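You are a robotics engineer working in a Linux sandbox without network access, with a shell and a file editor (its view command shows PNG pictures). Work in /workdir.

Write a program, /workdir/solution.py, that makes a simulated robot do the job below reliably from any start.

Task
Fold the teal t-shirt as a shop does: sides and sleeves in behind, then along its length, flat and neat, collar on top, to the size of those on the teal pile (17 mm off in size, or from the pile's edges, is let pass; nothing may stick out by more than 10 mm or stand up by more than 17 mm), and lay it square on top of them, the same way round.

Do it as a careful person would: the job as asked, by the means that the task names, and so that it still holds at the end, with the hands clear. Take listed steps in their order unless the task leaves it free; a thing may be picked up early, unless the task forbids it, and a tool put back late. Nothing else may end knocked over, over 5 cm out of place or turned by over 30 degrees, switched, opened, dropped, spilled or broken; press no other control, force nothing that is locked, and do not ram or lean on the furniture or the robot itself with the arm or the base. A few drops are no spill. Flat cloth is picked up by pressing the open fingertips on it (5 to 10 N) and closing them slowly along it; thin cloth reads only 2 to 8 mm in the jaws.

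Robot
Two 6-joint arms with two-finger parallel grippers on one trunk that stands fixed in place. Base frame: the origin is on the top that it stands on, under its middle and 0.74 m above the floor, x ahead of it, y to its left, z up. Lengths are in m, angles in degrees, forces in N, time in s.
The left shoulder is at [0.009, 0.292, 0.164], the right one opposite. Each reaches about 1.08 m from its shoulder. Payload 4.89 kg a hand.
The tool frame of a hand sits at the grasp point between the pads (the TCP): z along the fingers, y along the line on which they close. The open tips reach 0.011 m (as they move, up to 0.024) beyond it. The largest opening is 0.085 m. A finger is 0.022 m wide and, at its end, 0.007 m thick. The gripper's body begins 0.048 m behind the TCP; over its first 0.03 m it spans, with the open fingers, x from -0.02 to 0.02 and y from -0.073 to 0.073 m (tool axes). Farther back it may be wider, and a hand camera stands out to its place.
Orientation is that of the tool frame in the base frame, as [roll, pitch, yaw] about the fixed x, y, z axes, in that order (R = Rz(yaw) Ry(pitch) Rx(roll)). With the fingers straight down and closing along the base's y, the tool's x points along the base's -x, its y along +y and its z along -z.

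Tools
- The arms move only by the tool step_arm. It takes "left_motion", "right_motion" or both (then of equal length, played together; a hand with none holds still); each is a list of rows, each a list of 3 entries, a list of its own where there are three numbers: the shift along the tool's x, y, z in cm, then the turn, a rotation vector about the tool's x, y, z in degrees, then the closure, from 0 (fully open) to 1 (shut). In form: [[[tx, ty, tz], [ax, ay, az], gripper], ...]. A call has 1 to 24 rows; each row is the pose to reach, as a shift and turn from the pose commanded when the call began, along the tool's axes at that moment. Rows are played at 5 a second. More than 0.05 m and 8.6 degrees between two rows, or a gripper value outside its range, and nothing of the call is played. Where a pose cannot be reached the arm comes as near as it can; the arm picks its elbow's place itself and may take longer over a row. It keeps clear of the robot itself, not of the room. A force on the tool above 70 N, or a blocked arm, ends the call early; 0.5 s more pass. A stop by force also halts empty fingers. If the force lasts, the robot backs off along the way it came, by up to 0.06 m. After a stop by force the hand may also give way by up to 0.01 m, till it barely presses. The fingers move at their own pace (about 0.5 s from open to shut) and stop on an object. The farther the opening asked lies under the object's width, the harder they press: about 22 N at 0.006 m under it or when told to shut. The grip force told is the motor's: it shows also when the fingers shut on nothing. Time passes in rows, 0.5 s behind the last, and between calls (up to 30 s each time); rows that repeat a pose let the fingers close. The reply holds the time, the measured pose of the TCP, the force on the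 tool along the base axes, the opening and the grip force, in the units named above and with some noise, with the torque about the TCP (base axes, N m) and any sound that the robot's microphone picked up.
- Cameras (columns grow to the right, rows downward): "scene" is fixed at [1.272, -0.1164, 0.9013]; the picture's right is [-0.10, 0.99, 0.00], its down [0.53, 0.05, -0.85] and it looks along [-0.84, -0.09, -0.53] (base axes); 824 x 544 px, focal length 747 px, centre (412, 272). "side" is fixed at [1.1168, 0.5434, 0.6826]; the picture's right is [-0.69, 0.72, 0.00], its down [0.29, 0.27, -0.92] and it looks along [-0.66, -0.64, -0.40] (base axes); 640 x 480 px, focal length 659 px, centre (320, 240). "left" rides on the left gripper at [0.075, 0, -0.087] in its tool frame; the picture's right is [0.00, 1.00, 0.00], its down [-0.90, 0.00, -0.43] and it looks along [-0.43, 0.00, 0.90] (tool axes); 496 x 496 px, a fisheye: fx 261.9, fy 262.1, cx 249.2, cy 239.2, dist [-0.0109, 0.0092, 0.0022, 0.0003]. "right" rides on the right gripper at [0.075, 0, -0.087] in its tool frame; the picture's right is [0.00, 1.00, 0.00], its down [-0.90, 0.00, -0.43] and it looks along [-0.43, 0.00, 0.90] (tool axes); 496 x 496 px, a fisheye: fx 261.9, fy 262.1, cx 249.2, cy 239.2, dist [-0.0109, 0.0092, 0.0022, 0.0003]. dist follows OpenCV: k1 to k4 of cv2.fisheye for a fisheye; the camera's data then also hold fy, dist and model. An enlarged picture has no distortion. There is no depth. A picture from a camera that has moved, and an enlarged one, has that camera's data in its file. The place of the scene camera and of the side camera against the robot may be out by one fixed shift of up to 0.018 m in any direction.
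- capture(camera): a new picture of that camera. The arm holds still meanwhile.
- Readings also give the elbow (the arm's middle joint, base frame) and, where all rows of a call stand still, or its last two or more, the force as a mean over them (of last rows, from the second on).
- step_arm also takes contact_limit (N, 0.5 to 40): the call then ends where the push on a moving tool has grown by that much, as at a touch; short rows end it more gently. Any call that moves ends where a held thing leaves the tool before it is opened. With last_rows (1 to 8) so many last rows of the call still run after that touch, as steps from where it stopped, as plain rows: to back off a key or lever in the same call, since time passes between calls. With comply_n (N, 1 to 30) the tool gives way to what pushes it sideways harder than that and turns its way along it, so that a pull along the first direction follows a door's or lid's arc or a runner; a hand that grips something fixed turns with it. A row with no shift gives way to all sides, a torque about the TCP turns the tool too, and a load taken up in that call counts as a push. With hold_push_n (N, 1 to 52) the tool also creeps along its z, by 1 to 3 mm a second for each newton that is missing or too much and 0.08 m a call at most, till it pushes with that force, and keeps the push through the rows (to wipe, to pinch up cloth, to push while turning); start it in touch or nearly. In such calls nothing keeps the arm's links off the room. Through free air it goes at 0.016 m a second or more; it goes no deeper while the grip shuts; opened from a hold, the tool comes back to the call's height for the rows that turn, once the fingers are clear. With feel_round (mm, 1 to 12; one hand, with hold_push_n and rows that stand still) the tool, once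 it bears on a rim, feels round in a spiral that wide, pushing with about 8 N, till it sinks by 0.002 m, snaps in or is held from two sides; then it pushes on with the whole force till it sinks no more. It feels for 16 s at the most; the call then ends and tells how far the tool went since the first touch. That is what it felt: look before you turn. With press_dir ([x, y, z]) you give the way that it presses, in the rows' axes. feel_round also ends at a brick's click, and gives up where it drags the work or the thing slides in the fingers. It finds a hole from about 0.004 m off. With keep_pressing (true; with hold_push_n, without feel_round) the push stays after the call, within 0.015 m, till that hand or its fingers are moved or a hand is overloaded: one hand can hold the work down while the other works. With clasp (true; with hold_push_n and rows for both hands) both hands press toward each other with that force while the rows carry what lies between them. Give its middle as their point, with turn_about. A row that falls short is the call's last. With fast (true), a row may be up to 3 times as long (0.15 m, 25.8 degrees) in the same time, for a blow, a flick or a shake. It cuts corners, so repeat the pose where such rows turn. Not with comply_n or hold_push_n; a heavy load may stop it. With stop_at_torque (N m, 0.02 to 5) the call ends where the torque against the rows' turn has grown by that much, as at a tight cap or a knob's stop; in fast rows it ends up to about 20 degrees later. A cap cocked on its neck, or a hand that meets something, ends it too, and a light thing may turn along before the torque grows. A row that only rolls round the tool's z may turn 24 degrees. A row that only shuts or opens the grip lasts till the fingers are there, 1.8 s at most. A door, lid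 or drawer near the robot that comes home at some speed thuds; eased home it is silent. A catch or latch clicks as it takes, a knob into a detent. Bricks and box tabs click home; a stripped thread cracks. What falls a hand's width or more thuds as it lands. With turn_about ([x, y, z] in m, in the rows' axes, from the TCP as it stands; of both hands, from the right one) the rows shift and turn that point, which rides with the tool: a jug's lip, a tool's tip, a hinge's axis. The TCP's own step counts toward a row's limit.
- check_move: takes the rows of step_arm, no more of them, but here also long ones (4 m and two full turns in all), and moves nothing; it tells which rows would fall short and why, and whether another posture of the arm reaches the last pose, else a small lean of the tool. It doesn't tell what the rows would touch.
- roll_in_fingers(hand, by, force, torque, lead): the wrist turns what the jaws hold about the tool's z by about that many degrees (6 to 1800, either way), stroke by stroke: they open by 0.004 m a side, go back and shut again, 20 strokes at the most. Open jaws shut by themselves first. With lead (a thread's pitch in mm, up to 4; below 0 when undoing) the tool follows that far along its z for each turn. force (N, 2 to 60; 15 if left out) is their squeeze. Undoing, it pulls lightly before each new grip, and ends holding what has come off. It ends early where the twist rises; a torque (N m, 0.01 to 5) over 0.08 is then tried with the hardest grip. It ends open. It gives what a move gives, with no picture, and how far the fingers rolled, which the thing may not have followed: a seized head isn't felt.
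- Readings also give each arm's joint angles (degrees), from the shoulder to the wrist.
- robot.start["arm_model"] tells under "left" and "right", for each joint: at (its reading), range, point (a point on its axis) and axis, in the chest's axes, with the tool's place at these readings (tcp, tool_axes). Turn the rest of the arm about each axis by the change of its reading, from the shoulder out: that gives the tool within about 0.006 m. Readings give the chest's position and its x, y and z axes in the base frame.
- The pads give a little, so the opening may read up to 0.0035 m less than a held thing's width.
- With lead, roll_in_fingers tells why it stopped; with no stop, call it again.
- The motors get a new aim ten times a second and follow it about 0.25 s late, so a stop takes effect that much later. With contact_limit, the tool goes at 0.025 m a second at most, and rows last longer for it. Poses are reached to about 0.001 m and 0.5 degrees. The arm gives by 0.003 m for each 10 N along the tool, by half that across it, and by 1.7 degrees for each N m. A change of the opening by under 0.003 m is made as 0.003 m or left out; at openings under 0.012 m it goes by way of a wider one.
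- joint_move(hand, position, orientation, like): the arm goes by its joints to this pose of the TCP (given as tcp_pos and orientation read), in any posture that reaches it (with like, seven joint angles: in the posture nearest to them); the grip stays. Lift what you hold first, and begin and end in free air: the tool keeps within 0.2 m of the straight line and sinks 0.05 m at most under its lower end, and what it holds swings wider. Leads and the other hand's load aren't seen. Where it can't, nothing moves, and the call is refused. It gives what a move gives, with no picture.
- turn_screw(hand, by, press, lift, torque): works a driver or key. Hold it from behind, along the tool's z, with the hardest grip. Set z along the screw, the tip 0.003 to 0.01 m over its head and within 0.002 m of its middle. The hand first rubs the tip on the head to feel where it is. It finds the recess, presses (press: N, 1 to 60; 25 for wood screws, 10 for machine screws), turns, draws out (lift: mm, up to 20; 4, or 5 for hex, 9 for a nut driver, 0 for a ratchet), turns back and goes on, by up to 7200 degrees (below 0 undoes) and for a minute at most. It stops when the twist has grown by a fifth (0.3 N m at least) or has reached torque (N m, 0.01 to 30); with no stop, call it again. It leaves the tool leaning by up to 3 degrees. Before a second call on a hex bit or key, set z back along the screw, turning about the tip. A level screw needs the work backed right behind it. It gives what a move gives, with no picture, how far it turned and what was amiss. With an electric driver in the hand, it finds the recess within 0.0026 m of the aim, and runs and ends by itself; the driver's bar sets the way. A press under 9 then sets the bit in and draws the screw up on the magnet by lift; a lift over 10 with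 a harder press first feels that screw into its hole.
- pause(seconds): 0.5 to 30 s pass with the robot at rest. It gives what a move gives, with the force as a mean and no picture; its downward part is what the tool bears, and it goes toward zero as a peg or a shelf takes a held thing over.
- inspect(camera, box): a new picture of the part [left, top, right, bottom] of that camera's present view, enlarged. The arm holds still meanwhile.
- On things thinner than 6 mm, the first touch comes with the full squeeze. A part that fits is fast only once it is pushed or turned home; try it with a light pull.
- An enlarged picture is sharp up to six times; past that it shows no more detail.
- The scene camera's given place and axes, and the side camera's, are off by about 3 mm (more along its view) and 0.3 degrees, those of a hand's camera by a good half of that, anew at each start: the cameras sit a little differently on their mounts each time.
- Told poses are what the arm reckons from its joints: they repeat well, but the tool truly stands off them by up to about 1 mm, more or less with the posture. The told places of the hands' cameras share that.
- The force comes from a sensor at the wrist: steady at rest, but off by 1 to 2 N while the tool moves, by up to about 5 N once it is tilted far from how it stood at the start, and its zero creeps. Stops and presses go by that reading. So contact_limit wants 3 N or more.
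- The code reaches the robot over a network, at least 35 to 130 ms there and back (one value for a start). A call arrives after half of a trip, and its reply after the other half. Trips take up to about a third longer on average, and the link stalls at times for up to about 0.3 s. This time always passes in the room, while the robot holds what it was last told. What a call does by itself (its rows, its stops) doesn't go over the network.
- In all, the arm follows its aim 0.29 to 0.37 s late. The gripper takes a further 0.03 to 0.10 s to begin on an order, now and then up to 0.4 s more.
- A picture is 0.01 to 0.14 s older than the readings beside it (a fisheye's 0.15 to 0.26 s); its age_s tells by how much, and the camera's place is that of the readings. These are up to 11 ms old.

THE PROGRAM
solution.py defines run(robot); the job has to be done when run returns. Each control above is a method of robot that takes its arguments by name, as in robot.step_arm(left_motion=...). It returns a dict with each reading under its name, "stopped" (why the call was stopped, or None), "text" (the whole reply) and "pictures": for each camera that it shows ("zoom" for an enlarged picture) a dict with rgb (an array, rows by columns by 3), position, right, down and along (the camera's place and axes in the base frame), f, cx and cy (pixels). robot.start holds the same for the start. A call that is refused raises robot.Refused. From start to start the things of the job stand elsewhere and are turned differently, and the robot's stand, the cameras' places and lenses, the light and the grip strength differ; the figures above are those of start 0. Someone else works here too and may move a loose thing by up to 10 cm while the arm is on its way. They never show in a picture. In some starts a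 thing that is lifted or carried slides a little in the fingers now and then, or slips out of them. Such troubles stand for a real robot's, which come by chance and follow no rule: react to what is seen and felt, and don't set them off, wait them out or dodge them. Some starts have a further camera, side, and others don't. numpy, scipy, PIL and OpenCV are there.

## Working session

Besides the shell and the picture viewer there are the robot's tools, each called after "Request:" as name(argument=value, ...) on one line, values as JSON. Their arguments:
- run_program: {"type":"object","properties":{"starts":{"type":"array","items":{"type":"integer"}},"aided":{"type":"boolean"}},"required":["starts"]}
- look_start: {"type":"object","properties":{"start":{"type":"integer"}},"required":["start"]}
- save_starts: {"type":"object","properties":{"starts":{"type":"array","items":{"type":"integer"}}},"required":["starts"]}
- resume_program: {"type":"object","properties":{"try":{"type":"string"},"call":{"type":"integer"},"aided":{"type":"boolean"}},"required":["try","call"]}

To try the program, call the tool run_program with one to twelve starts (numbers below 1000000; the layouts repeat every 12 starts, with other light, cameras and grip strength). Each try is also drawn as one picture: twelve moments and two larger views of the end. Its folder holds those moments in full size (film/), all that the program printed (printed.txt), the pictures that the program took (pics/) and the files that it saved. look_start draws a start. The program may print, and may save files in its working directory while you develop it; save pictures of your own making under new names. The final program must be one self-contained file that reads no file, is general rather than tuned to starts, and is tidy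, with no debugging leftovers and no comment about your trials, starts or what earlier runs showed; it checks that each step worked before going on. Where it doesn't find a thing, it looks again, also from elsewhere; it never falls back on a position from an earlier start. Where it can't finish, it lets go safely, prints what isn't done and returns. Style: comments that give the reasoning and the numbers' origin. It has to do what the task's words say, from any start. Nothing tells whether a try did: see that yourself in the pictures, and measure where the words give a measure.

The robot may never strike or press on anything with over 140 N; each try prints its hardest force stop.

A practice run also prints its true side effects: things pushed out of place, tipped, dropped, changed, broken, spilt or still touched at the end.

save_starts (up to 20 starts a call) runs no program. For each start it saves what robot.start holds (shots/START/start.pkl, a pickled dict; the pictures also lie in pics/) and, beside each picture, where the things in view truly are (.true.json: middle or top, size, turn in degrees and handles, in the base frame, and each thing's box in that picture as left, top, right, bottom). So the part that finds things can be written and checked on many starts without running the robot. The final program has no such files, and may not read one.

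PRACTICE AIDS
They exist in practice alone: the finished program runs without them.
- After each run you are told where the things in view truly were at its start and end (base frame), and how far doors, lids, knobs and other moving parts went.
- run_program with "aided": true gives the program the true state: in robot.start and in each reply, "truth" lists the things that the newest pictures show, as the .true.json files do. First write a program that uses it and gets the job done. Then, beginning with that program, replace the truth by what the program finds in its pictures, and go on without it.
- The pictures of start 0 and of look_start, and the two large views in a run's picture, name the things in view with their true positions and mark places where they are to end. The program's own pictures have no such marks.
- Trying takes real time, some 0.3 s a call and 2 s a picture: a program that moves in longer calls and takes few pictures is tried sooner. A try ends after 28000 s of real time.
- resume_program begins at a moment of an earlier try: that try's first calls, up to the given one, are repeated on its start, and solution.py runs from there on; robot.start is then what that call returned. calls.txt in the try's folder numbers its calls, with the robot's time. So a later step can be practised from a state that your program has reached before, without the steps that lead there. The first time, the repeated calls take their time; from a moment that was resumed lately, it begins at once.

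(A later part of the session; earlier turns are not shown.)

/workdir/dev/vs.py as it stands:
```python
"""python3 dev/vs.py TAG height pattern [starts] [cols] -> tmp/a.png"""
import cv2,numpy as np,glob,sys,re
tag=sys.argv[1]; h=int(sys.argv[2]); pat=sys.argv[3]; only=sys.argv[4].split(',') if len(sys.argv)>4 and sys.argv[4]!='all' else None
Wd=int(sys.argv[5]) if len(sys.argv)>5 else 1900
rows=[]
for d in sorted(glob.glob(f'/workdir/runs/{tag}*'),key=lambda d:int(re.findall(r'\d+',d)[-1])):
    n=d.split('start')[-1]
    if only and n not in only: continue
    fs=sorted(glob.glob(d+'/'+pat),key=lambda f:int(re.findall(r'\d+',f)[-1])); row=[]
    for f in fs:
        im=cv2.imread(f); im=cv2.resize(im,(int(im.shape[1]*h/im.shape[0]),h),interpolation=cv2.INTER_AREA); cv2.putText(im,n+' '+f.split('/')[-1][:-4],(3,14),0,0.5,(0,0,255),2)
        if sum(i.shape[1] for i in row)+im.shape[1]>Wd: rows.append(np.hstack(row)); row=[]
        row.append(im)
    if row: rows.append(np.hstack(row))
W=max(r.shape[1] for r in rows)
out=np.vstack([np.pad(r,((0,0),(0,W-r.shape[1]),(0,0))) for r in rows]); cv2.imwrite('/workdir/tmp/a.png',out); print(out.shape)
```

View /workdir/tmp/a.png

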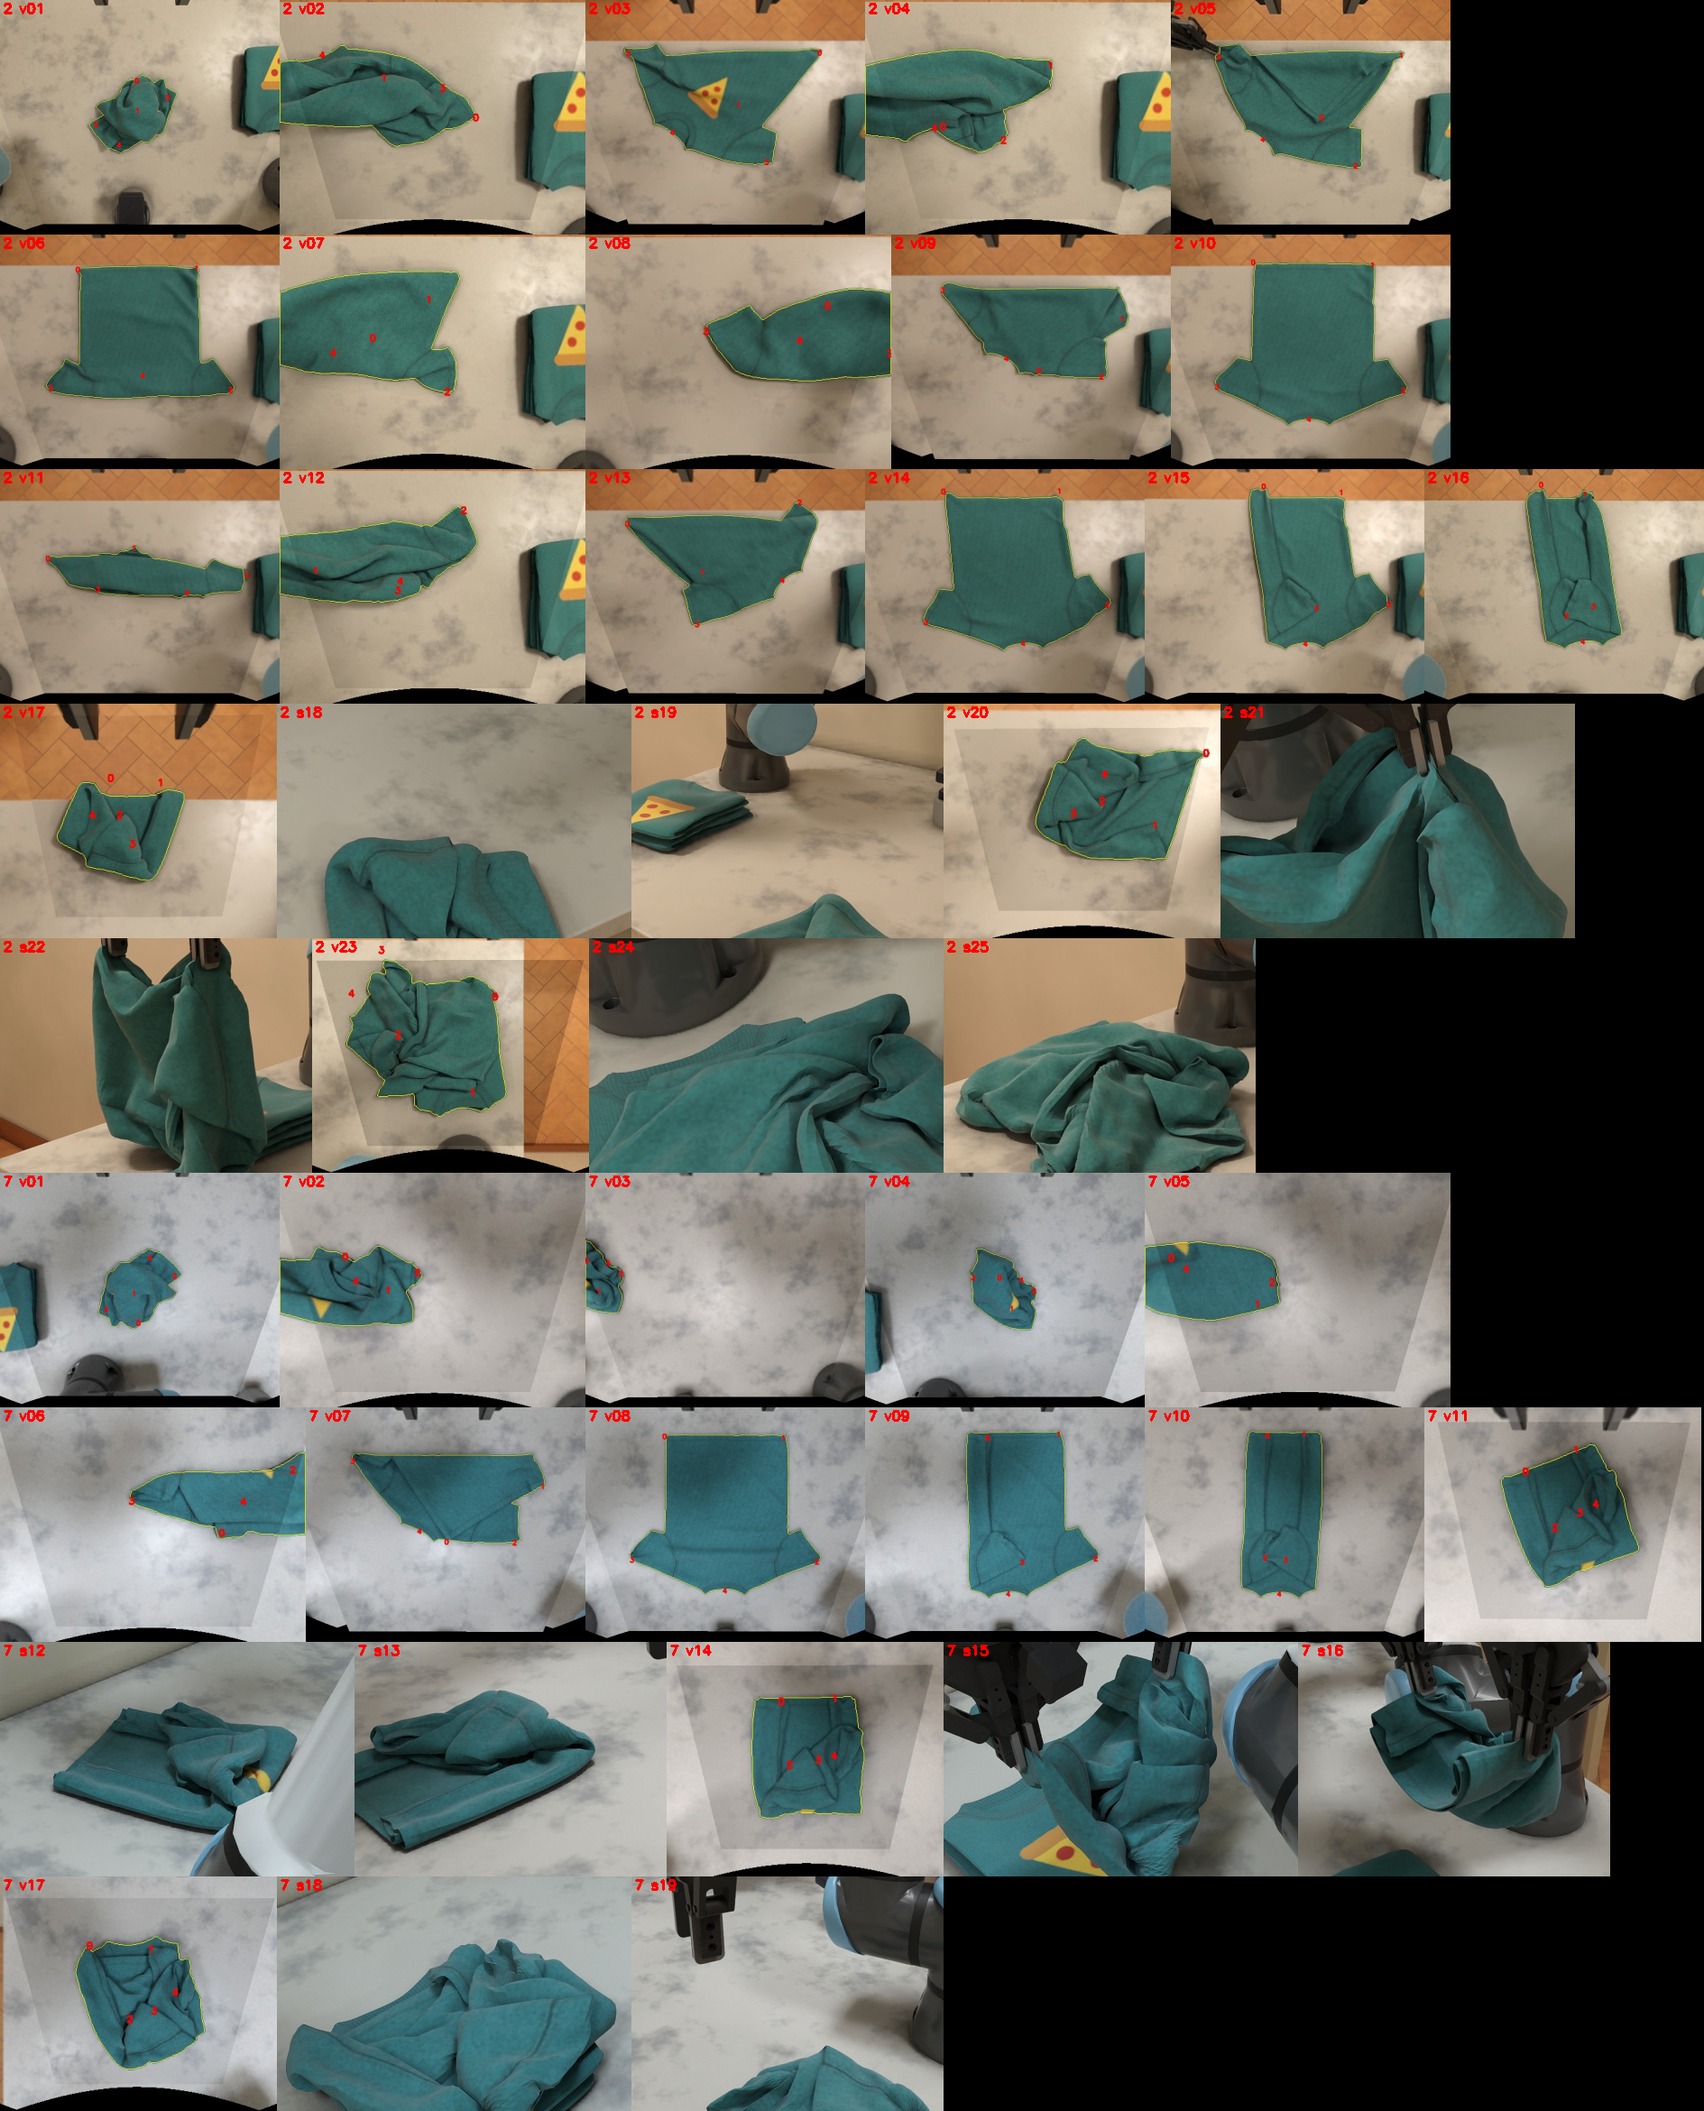

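```bash
cd /workdir; grep -A22 "^strip" runs/018_start7/log.txt | cut -c1-220;  grep -A8 "^strip" runs/018_start2/log.txt | cut -c1-220; grep -B14 "^strip" runs/018_start7/log.txt | cut -c1-220; tail -45 runs/018_start7/calls.txt | cut -c1-150 | head -24; for n in 0 1 2 3 4 5 6 7 8 9 10 11; do echo $n $(grep pinched runs/018_start$n/log.txt | sed 's/pinched//; s/left/l/; s/right/r/; s/[()]//g; s/0\.00//g; s/$/;/'); done
```

```text
strip 0.541 0.020 0.021
  step 17 t 169.4 real 871  err 0.001 (l (0.159 0.091 0.027) [-0.7, 0.3, 2.3] 0.0361) (r (0.155 -0.059 0.027) [-0.1, 0.2, 2.0] 0.0361)
  step 2 t 170.5 real 878  err 0.001 (l (0.160 0.091 0.028) [0.7, -0.6, 3.7] 0.0000) (r (0.155 -0.059 0.028) [0.0, 0.7, 3.8] 0.0012)
pinched ((left 0.000) (right 0.001))
  step 19 t 175.0 real 901  err 0.001 (l (0.568 0.074 0.042) [0.3, -0.3, 0.2] 0.0000) (r (0.560 -0.077 0.042) [-0.8, -0.2, 0.4] 0.0012)
  step 5 t 176.9 real 910  err 0.001 (l (0.613 0.073 0.103) [0.0, 0.0, -0.5] 0.0179) (r (0.605 -0.078 0.102) [0.0, -0.2, -0.2] 0.0191)
  step 19 t 181.4 real 914  err 0.001 (r (0.500 0.002 0.324) [0.1, -0.1, -0.3] 0.0405) (l (0.420 0.500 0.324) [-0.2, -0.4, 0.2] 0.0400)
TRUTH view 11 t 181.4 ((0.589 0.073 0.010) (0.630 -0.022 0.014) (0.484 0.017 0.005) (0.512 -0.030 0.009)) (0.528 -0.060 0.023) top 0.060 open 0.320 rect (0.191 0.218)
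EDGES packet 0.407-0.050j 23.0 sides -100/96 -102/102 -109/102 -112/100 -101/97 ends -3/214 -1/215 2/216 0/217 -1/222
TRUTH shot 13 top 0.060
shift 0.120-0.100j
  step 1 t 184.5 real 921  err 0.000 (l (0.420 0.500 0.324) [-0.1, -0.4, -0.1] 0.0400)
  step 8 t 187.2 real 924  err 0.001 (r (0.510 -0.007 0.032) [-0.1, -0.1, 0.6] 0.0851)
  step 1 t 188.1 real 927  err 0.001 (r (0.510 -0.007 0.028) [-0.1, 0.3, 0.4] 0.0851)
  step 1 t 189.0 real 931  err 0.001 (r (0.510 -0.007 0.024) [-0.1, 0.0, 1.0] 0.0851)
  step 1 t 189.8 real 935  err 0.001 (r (0.510 -0.007 0.020) [0.0, -0.2, 1.1] 0.0851)
  step 1 t 190.8 real 939  err 0.002 (r (0.510 -0.007 0.017) [-0.3, -0.3, 3.7] 0.0851)
  step 6 t 192.7 real 950  err 0.001 (r (0.341 -0.001 0.017) [1.8, 0.2, 4.8] 0.0851)
  step 2 t 193.8 real 956  err 0.001 (r (0.340 -0.001 0.096) [-0.1, 0.1, 0.1] 0.0851)
  step 12 t 196.9 real 958  err 0.002 (r (0.419 -0.501 0.325) [0.1, 0.1, 0.3] 0.0400)
  step 10 t 200.0 real 960  err 0.001 (l (0.268 0.647 0.059) [0.0, -0.1, 0.1] 0.0849)
  step 1 t 200.9 real 961  err 0.001 (l (0.269 0.647 0.054) [0.0, -0.3, 0.4] 0.0849)
  step 1 t 201.7 real 962  err 0.001 (l (0.269 0.647 0.050) [0.4, 0.2, 2.0] 0.0851)
strip 0.705 0.019 0.021
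  step 18 t 306.9 real 1378  err 0.001 (l (0.176 0.018 0.027) [0.4, 0.4, 0.6] 0.0355) (r (0.195 -0.131 0.027) [0.0, 0.1, 4.0] 0.0355)
  step 2 t 308.5 real 1385  err 0.001 (l (0.194 0.021 0.027) [0.1, -0.3, 1.2] 0.0019) (r (0.213 -0.128 0.028) [-1.1, -0.4, 3.5] 0.0000)
pinched ((left 0.002) (right 0.000))
  step 20 t 313.2 real 1406  err 0.001 (l (0.569 0.086 0.042) [0.6, 0.5, 0.9] 0.0019) (r (0.600 -0.061 0.043) [-0.2, 0.2, 0.7] 0.0000)
  step 5 t 314.9 real 1413  err 0.001 (l (0.614 0.095 0.102) [0.6, 0.3, -0.5] 0.0200) (r (0.638 -0.053 0.102) [0.6, 0.1, 0.3] 0.0181)
  step 19 t 319.3 real 1417  err 0.001 (l (0.500 -0.000 0.324) [0.3, 0.2, -0.3] 0.0400) (r (0.420 -0.499 0.324) [0.1, -0.2, -0.1] 0.0400)
TRUTH view 17 t 319.3 ((0.593 0.052 -0.160) (0.584 -0.042 -0.079) (0.523 0.035 0.006) (0.469 0.011 0.024)) (0.523 0.087 0.025) top 0.049 open 0.240 rect (0.118 0.189)
EDGES packet 0.420+0.058j -17.4 sides -90/101 -95/107 -96/103 -98/97 ends 4/181 1/170 0/147 8/135 18/147
pinched ((left 0.002) (right 0.002))
  step 12 t 144.6 real 801  err 0.001 (l (0.249 -0.037 0.034) [-0.2, 0.6, 1.5] 0.0023) (r (0.550 0.054 0.032) [0.2, 0.6, 1.2] 0.0023)
  step 5 t 146.5 real 809  err 0.001 (l (0.248 -0.081 0.093) [-0.1, -0.3, -0.5] 0.0205) (r (0.550 0.009 0.092) [-0.1, 0.1, -0.3] 0.0205)
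  step 14 t 150.0 real 812  err 0.001 (l (0.410 0.001 0.404) [0.0, -0.4, -0.5] 0.0405) (r (0.419 -0.500 0.324) [-0.1, 0.4, 0.3] 0.0405)
TRUTH view 9 t 150.0 ((0.560 0.046 0.010) (0.569 -0.141 0.009) (0.240 -0.240 0.011) (0.231 -0.045 0.013)) (0.147 -0.008 0.002) top 0.030 open 0.770 rect (0.341 0.344)
EDGES side 0.565-0.002j 179.5 sides -102/153 -103/155 -101/157 -100/157 -97/157 -96/159 -94/210 -95/245 -96/215 -94/134 ends -6/410 -7/424 -8/414 -10/420 -10/409
  step 13 t 153.9 real 819  err 0.001 (l (0.563 -0.140 0.027) [-0.1, 0.0, 3.3] 0.0265) (r (0.254 -0.243 0.027) [-0.3, -0.1, 1.6] 0.0265)
  step 2 t 155.8 real 830  err 0.002 (l (0.564 -0.139 0.027) [0.4, 0.1, 4.7] 0.0023) (r (0.255 -0.243 0.027) [-0.6, 0.6, 4.3] 0.0021)
pinched ((left 0.002) (right 0.002))
  step 12 t 158.9 real 847  err 0.001 (r (0.257 0.037 0.033) [-0.2, -0.9, 1.7] 0.0021) (l (0.564 -0.071 0.034) [0.0, -0.4, 0.1] 0.0021)
  step 5 t 161.2 real 859  err 0.001 (r (0.257 0.082 0.093) [0.0, 0.1, -0.1] 0.0200) (l (0.565 -0.025 0.093) [0.1, 0.0, -0.4] 0.0200)
  step 16 t 165.0 real 862  err 0.001 (r (0.410 -0.001 0.404) [-0.2, 0.3, -0.4] 0.0400) (l (0.419 0.500 0.324) [0.6, -0.3, -0.4] 0.0400)
TRUTH view 10 t 165.0 ((0.566 0.046 0.010) (0.569 -0.051 0.014) (0.243 0.052 0.024) (0.237 -0.002 0.018)) (0.147 0.015 0.002) top 0.028 open 0.580 rect (0.414 0.191)
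EDGES side 0.565-0.002j 179.5 sides -100/96 -102/98 -104/98 -104/98 -104/97 -106/95 -106/91 -112/90 -113/88 -112/84 ends -10/415 -8/421 -8/413 -9/421 -10/407
strip 0.541 0.020 0.021
116 200.0 s step_arm
117 200.9 s step_arm
118 201.7 s step_arm
119 202.6 s step_arm
120 203.5 s step_arm
121 205.8 s step_arm
122 206.9 s step_arm
123 208.6 s step_arm
124 208.6 s capture
125 208.7 s inspect
126 212.4 s step_arm
127 212.5 s capture
128 212.5 s inspect
129 215.9 s step_arm
130 216.0 s capture
131 216.0 s inspect
132 220.3 s step_arm
133 222.0 s step_arm
134 225.1 s step_arm
135 230.0 s step_arm
136 230.1 s inspect
137 230.1 s inspect
138 233.6 s step_arm
139 235.5 s step_arm
0 l 3; r 2; l 2; r 2; l 2; r 3; r 3; l 3; r 2; l 3 r 3;
1 l 2; r 2; l 3; r 2;
2 l 2; r 2; l 2; r 2; r 2; l 2; r 2; l 2; l 2 r 2; l 2 r 2; l 2; r 3; l 2 r 2; l 2 r 4; l 3 r 2; l 2 r 0; l 4 r 2;
3 r 2; l 2; l 2 r 2; l 2; r 2; l 2 r 2; l 2; l 2; l 2 r 1;
4 l 2;
5 r 2; l 2; l 2 r 2; r 3; r 1; l 2; l 2 r 2; l 2; r 2; l 2 r 2; l 2;
6 l 2; r 2; l 2; r 2; l 2; r 2; r 2;
7 l 2; r 0; l 3; r 2; l 2; l 2 r 2; l 2 r 2; l 2 r 2; l 0 r 1; l 4 r 4;
8 l 2; r 2; l 1; r 2; r 2; l 3; r 2;
9 r 2; l 2; r 2; l 2; l 2 r 2; l 2 r 2; l 0; r 2;
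10 l 2; r 2; l 3; r 2; l 2; r 2; r 2; l 2 r 2;
11 l 2; r 2; l 2; r 2;
```

```bash
cd /workdir; python3 dev/vs.py 018 230 'v[0-9]*.jpg' 0,3,5,6,8 1900
```

```text
(2300, 1722, 3)
```

View /workdir/tmp/a.png

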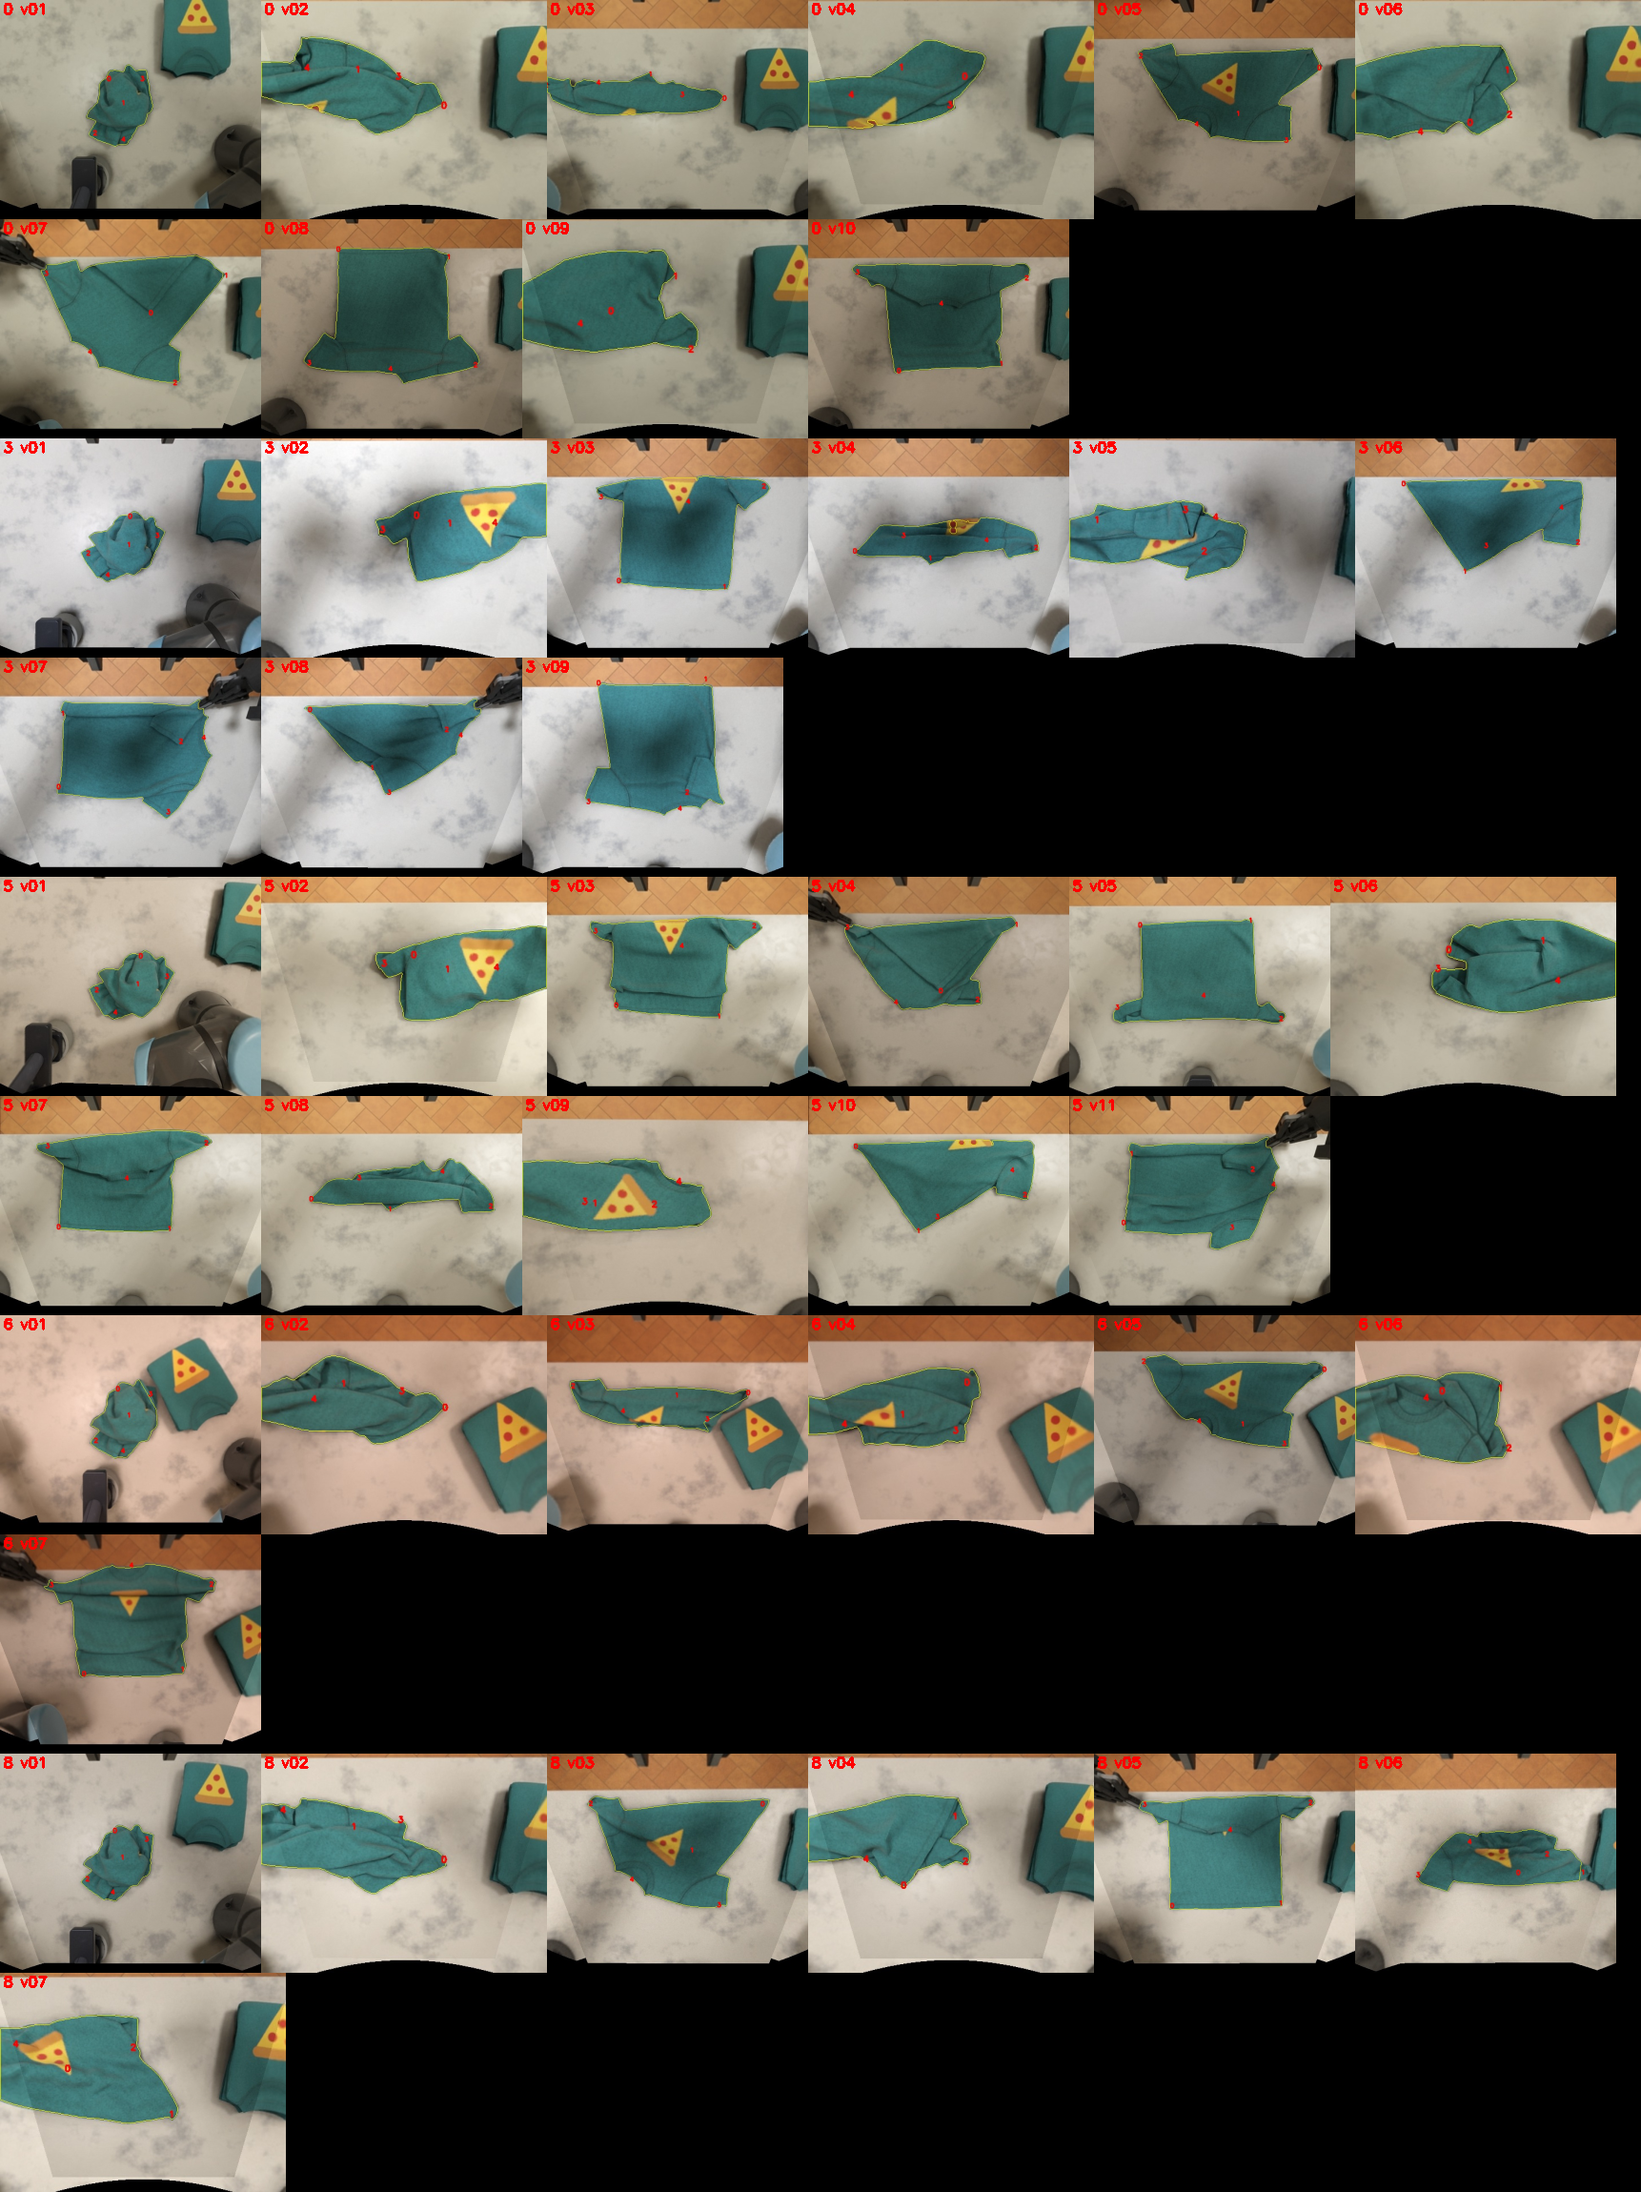

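```bash
cd /workdir; cut -c1-260 runs/018_start4/log.txt; tail -12 runs/018_start3/log.txt | cut -c1-220; grep -B12 -A3 "taut 0.427" runs/018_start2/log.txt | cut -c1-200; python3 dev/vs.py 018 300 'v[0-9]*.jpg' 4,9,10 1900
```

```text
V {'n': 4, 'tries': 2, 'scoop': 1, 'hold': 'A', 'clear': 0.08}
  step 10 t 2.800 real 2  err 0.001 (l (0.399 0.340 0.403) [0.6, 0.2, 0.4] 0.0400) (r (0.399 -0.340 0.404) [-0.1, 0.2, -0.1] 0.0400)
bearings (0.254+0.615j 0.999-0.047j) 0.560 0.285+0.373j -0.000
  step 5 t 5.000 real 7  err 0.001 (l (0.365 0.373 0.403) [0.4, -0.2, 0.1] 0.0400) (r (0.420 -0.500 0.324) [0.2, 0.6, 0.0] 0.0400)
TRUTH view 1 t 5.000 ((0.202 0.357 0.002) (0.276 0.386 0.002) (0.346 0.292 0.001) (0.218 0.449 0.001)) (0.377 0.368 0.002) top 0.108 open 0.200 rect (0.193 0.112)
lie 0.126 -72.6 False ((0.000 0.000) (0.000 0.000) (0.632 0.161)) 0.212
  step 1 t 6.300 real 10  err 0.000 (r (0.420 -0.500 0.324) [-0.2, -0.1, 0.0] 0.0400)
  step 17 t 9.900 real 15  err 0.054 (l (0.192 0.399 0.080) [1.5, -0.9, -0.8] 0.0300)
TEXT (left hand out of reach, approached as far as the arm can: row 14 (row 14: the arm would meet the robot's body; short by 0.004 m and 0.0 degrees))
TROUBLE a hand fell short of its aim
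  step 4 t 11.4 real 23  err 0.001 (l (0.193 0.399 0.174) [1.3, -1.5, -0.9] 0.0400) (r (0.420 -0.500 0.324) [-0.1, 0.6, 0.3] 0.0400)
  step 12 t 14.6 real 26  err 0.001 (l (0.365 0.373 0.404) [0.6, -0.3, -0.1] 0.0400)
TRUTH view 2 t 14.6 ((0.202 0.357 0.002) (0.276 0.386 0.002) (0.346 0.292 0.001) (0.218 0.449 0.001)) (0.377 0.368 0.002) top 0.107 open 0.200 rect (0.193 0.112)
lie 0.153 -58.8 False ((0.000 0.000) (0.000 0.000) (0.632 0.000)) 0.213
  step 1 t 15.9 real 30  err 0.000 (r (0.420 -0.500 0.324) [-0.4, 0.3, 0.3] 0.0400)
  step 18 t 20.3 real 41  err 0.001 (l (0.193 0.396 0.027) [0.8, -0.2, 8.1] 0.0300)
  step 2 t 22.1 real 78  err 0.001 (l (0.206 0.401 0.027) [0.1, -1.6, 4.7] 0.0015)
pinched ((left 0.002))
  step 23 t 27.5 real 144  err 0.004 (l (0.355 -0.153 0.586) [0.5, 1.1, -1.1] 0.0004) (r (0.420 -0.520 0.324) [0.1, 0.2, -0.1] 0.0400)
  step 15 t 31.2 real 187  err 0.001 (l (0.359 0.228 0.203) [-0.2, 1.0, -0.1] 0.0000)
  step 10 t 32.3 real 198 stopped in row 2 (left hand): the held thing left the tool; the commanded pose is now the measured one err 0.375 (r (0.419 -0.484 0.324) [-0.1, -0.3, 0.4] 0.0400)
TEXT ()
TROUBLE stopped in row 2 (left hand): the held thing left the tool; the commanded pose is now the measured one
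  step 2 t 33.6 real 203  err 0.001 (l (0.359 0.228 0.203) [0.1, 0.3, 0.0] 0.0400) (r (0.419 -0.484 0.324) [-0.2, -0.6, -0.2] 0.0400)
  step 11 t 180.9 real 856  err 0.001 (l (0.361 0.200 0.423) [-0.6, 0.2, 0.0] 0.0023) (r (0.359 -0.200 0.424) [-0.9, 0.1, -0.3] 0.0000)
  step 1 t 181.9 real 860  err 0.001 (l (0.360 0.210 0.423) [0.0, 0.4, -0.1] 0.0023) (r (0.360 -0.209 0.424) [-0.4, 0.6, 0.3] 0.0000)
  step 1 t 182.8 real 864  err 0.001 (l (0.360 0.220 0.423) [-0.3, -0.5, -0.5] 0.0023) (r (0.359 -0.220 0.423) [-0.5, 0.7, -0.2] 0.0000)
  step 1 t 183.7 real 869  err 0.001 (l (0.360 0.230 0.424) [-0.3, -0.9, -1.2] 0.0023) (r (0.359 -0.230 0.424) [-0.3, 0.5, -0.3] 0.0000)
  step 1 t 184.7 real 874  err 0.001 (l (0.360 0.240 0.424) [-0.8, 0.3, -0.5] 0.0023) (r (0.360 -0.240 0.424) [-0.5, 0.9, 0.6] 0.0000)
  step 1 t 185.6 real 879  err 0.001 (l (0.360 0.250 0.424) [-0.6, -1.1, -0.1] 0.0023) (r (0.359 -0.249 0.424) [-0.6, 1.2, 0.0] 0.0000)
taut 0.500 2.400
  step 9 t 188.2 real 890  err 0.001 (l (0.228 0.240 0.392) [-1.0, -0.9, 0.8] 0.0023) (r (0.227 -0.239 0.393) [-0.2, 0.4, -0.4] 0.0000)
  step 13 t 191.7 real 906 stopped in row 13 (right hand): the held thing left the tool; the commanded pose is now the measured one err 0.001 (l (0.534 0.243 0.034) [-0.8, -0.8, 1.4] 0.0023) (r (0.533 -0.243 0.034) [-0.7
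TEXT ()
TROUBLE stopped in row 13 (right hand): the held thing left the tool; the commanded pose is now the measured one
  step 5 t 193.7 real 911  err 0.001 (l (0.533 0.244 0.182) [-1.1, -0.3, -0.4] 0.0406) (r (0.533 -0.243 0.183) [-0.7, -0.2, -0.2] 0.0402)
  step 9 t 243.7 real 1207  err 0.001 (l (0.228 0.239 0.393) [1.1, 0.0, 0.2] 0.0019) (r (0.228 -0.238 0.392) [0.8, -0.1, -0.6] 0.0030)
  step 13 t 246.9 real 1218  err 0.001 (l (0.531 0.243 0.035) [0.4, 0.5, 1.1] 0.0019) (r (0.532 -0.242 0.034) [-0.5, 0.6, 0.6] 0.0030)
  step 5 t 248.8 real 1225  err 0.001 (l (0.531 0.288 0.095) [1.1, 0.2, 0.0] 0.0200) (r (0.531 -0.288 0.095) [0.9, -0.2, 0.1] 0.0207)
  step 14 t 252.2 real 1227  err 0.001 (l (0.433 0.000 0.364) [0.5, 0.3, -0.1] 0.0400) (r (0.420 -0.500 0.324) [0.3, -0.2, 0.2] 0.0396)
TRUTH view 13 t 252.2 ((0.519 0.259 0.002) (0.390 0.062 0.002) (0.575 -0.196 -0.001) (0.253 0.075 0.002)) (0.369 -0.151 0.002) top 0.026 open 0.630 rect (0.491 0.336)
diagonal None (0.489 0.821 0.495 0.820) 0.000
  step 13 t 255.9 real 1235  err 0.002 (l (0.260 0.082 0.026) [0.6, 0.7, 1.8] 0.0300) (r (0.526 -0.236 0.027) [-0.8, 0.4, 6.5] 0.0300)
  step 2 t 257.5 real 1244  err 0.002 (l (0.273 0.075 0.026) [-0.2, 1.3, 5.9] 0.0019) (r (0.522 -0.223 0.027) [0.6, -1.4, 5.4] 0.0022)
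pinched ((left 0.002) (right 0.002))
  step 11 t 260.4 real 1257  err 0.001 (l (0.360 0.194 0.424) [0.8, 0.0, -0.1] 0.0019) (r (0.359 -0.193 0.424) [0.2, 0.0, -0.5] 0.0022)
  step 1 t 261.2 real 1260  err 0.001 (l (0.360 0.204 0.424) [0.5, -0.7, -0.3] 0.0019) (r (0.360 -0.204 0.424) [0.7, 0.3, 0.1] 0.0022)
  step 1 t 262.0 real 1263  err 0.001 (l (0.360 0.214 0.424) [0.7, -1.2, 0.1] 0.0019) (r (0.360 -0.213 0.424) [0.5, 1.7, -0.1] 0.0022)
taut 0.427 2.900
  step 8 t 264.2 real 1270  err 0.001 (l (0.588 0.206 0.413) [1.4, -0.2, -0.4] 0.0019) (r (0.588 -0.206 0.413) [0.9, 0.3, 0.3] 0.0022)
  step 16 t 268.1 real 1284  err 0.001 (l (0.256 0.207 0.033) [0.7, 0.8, 0.6] 0.0019) (r (0.256 -0.206 0.033) [0.2, 0.6, 0.6] 0.0022)
  step 5 t 269.9 real 1290  err 0.000 (l (0.256 0.252 0.093) [1.2, 1.1, 0.3] 0.0200) (r (0.256 -0.251 0.093) [-0.4, -0.1, 0.0] 0.0204)
(1500, 1889, 3)
```

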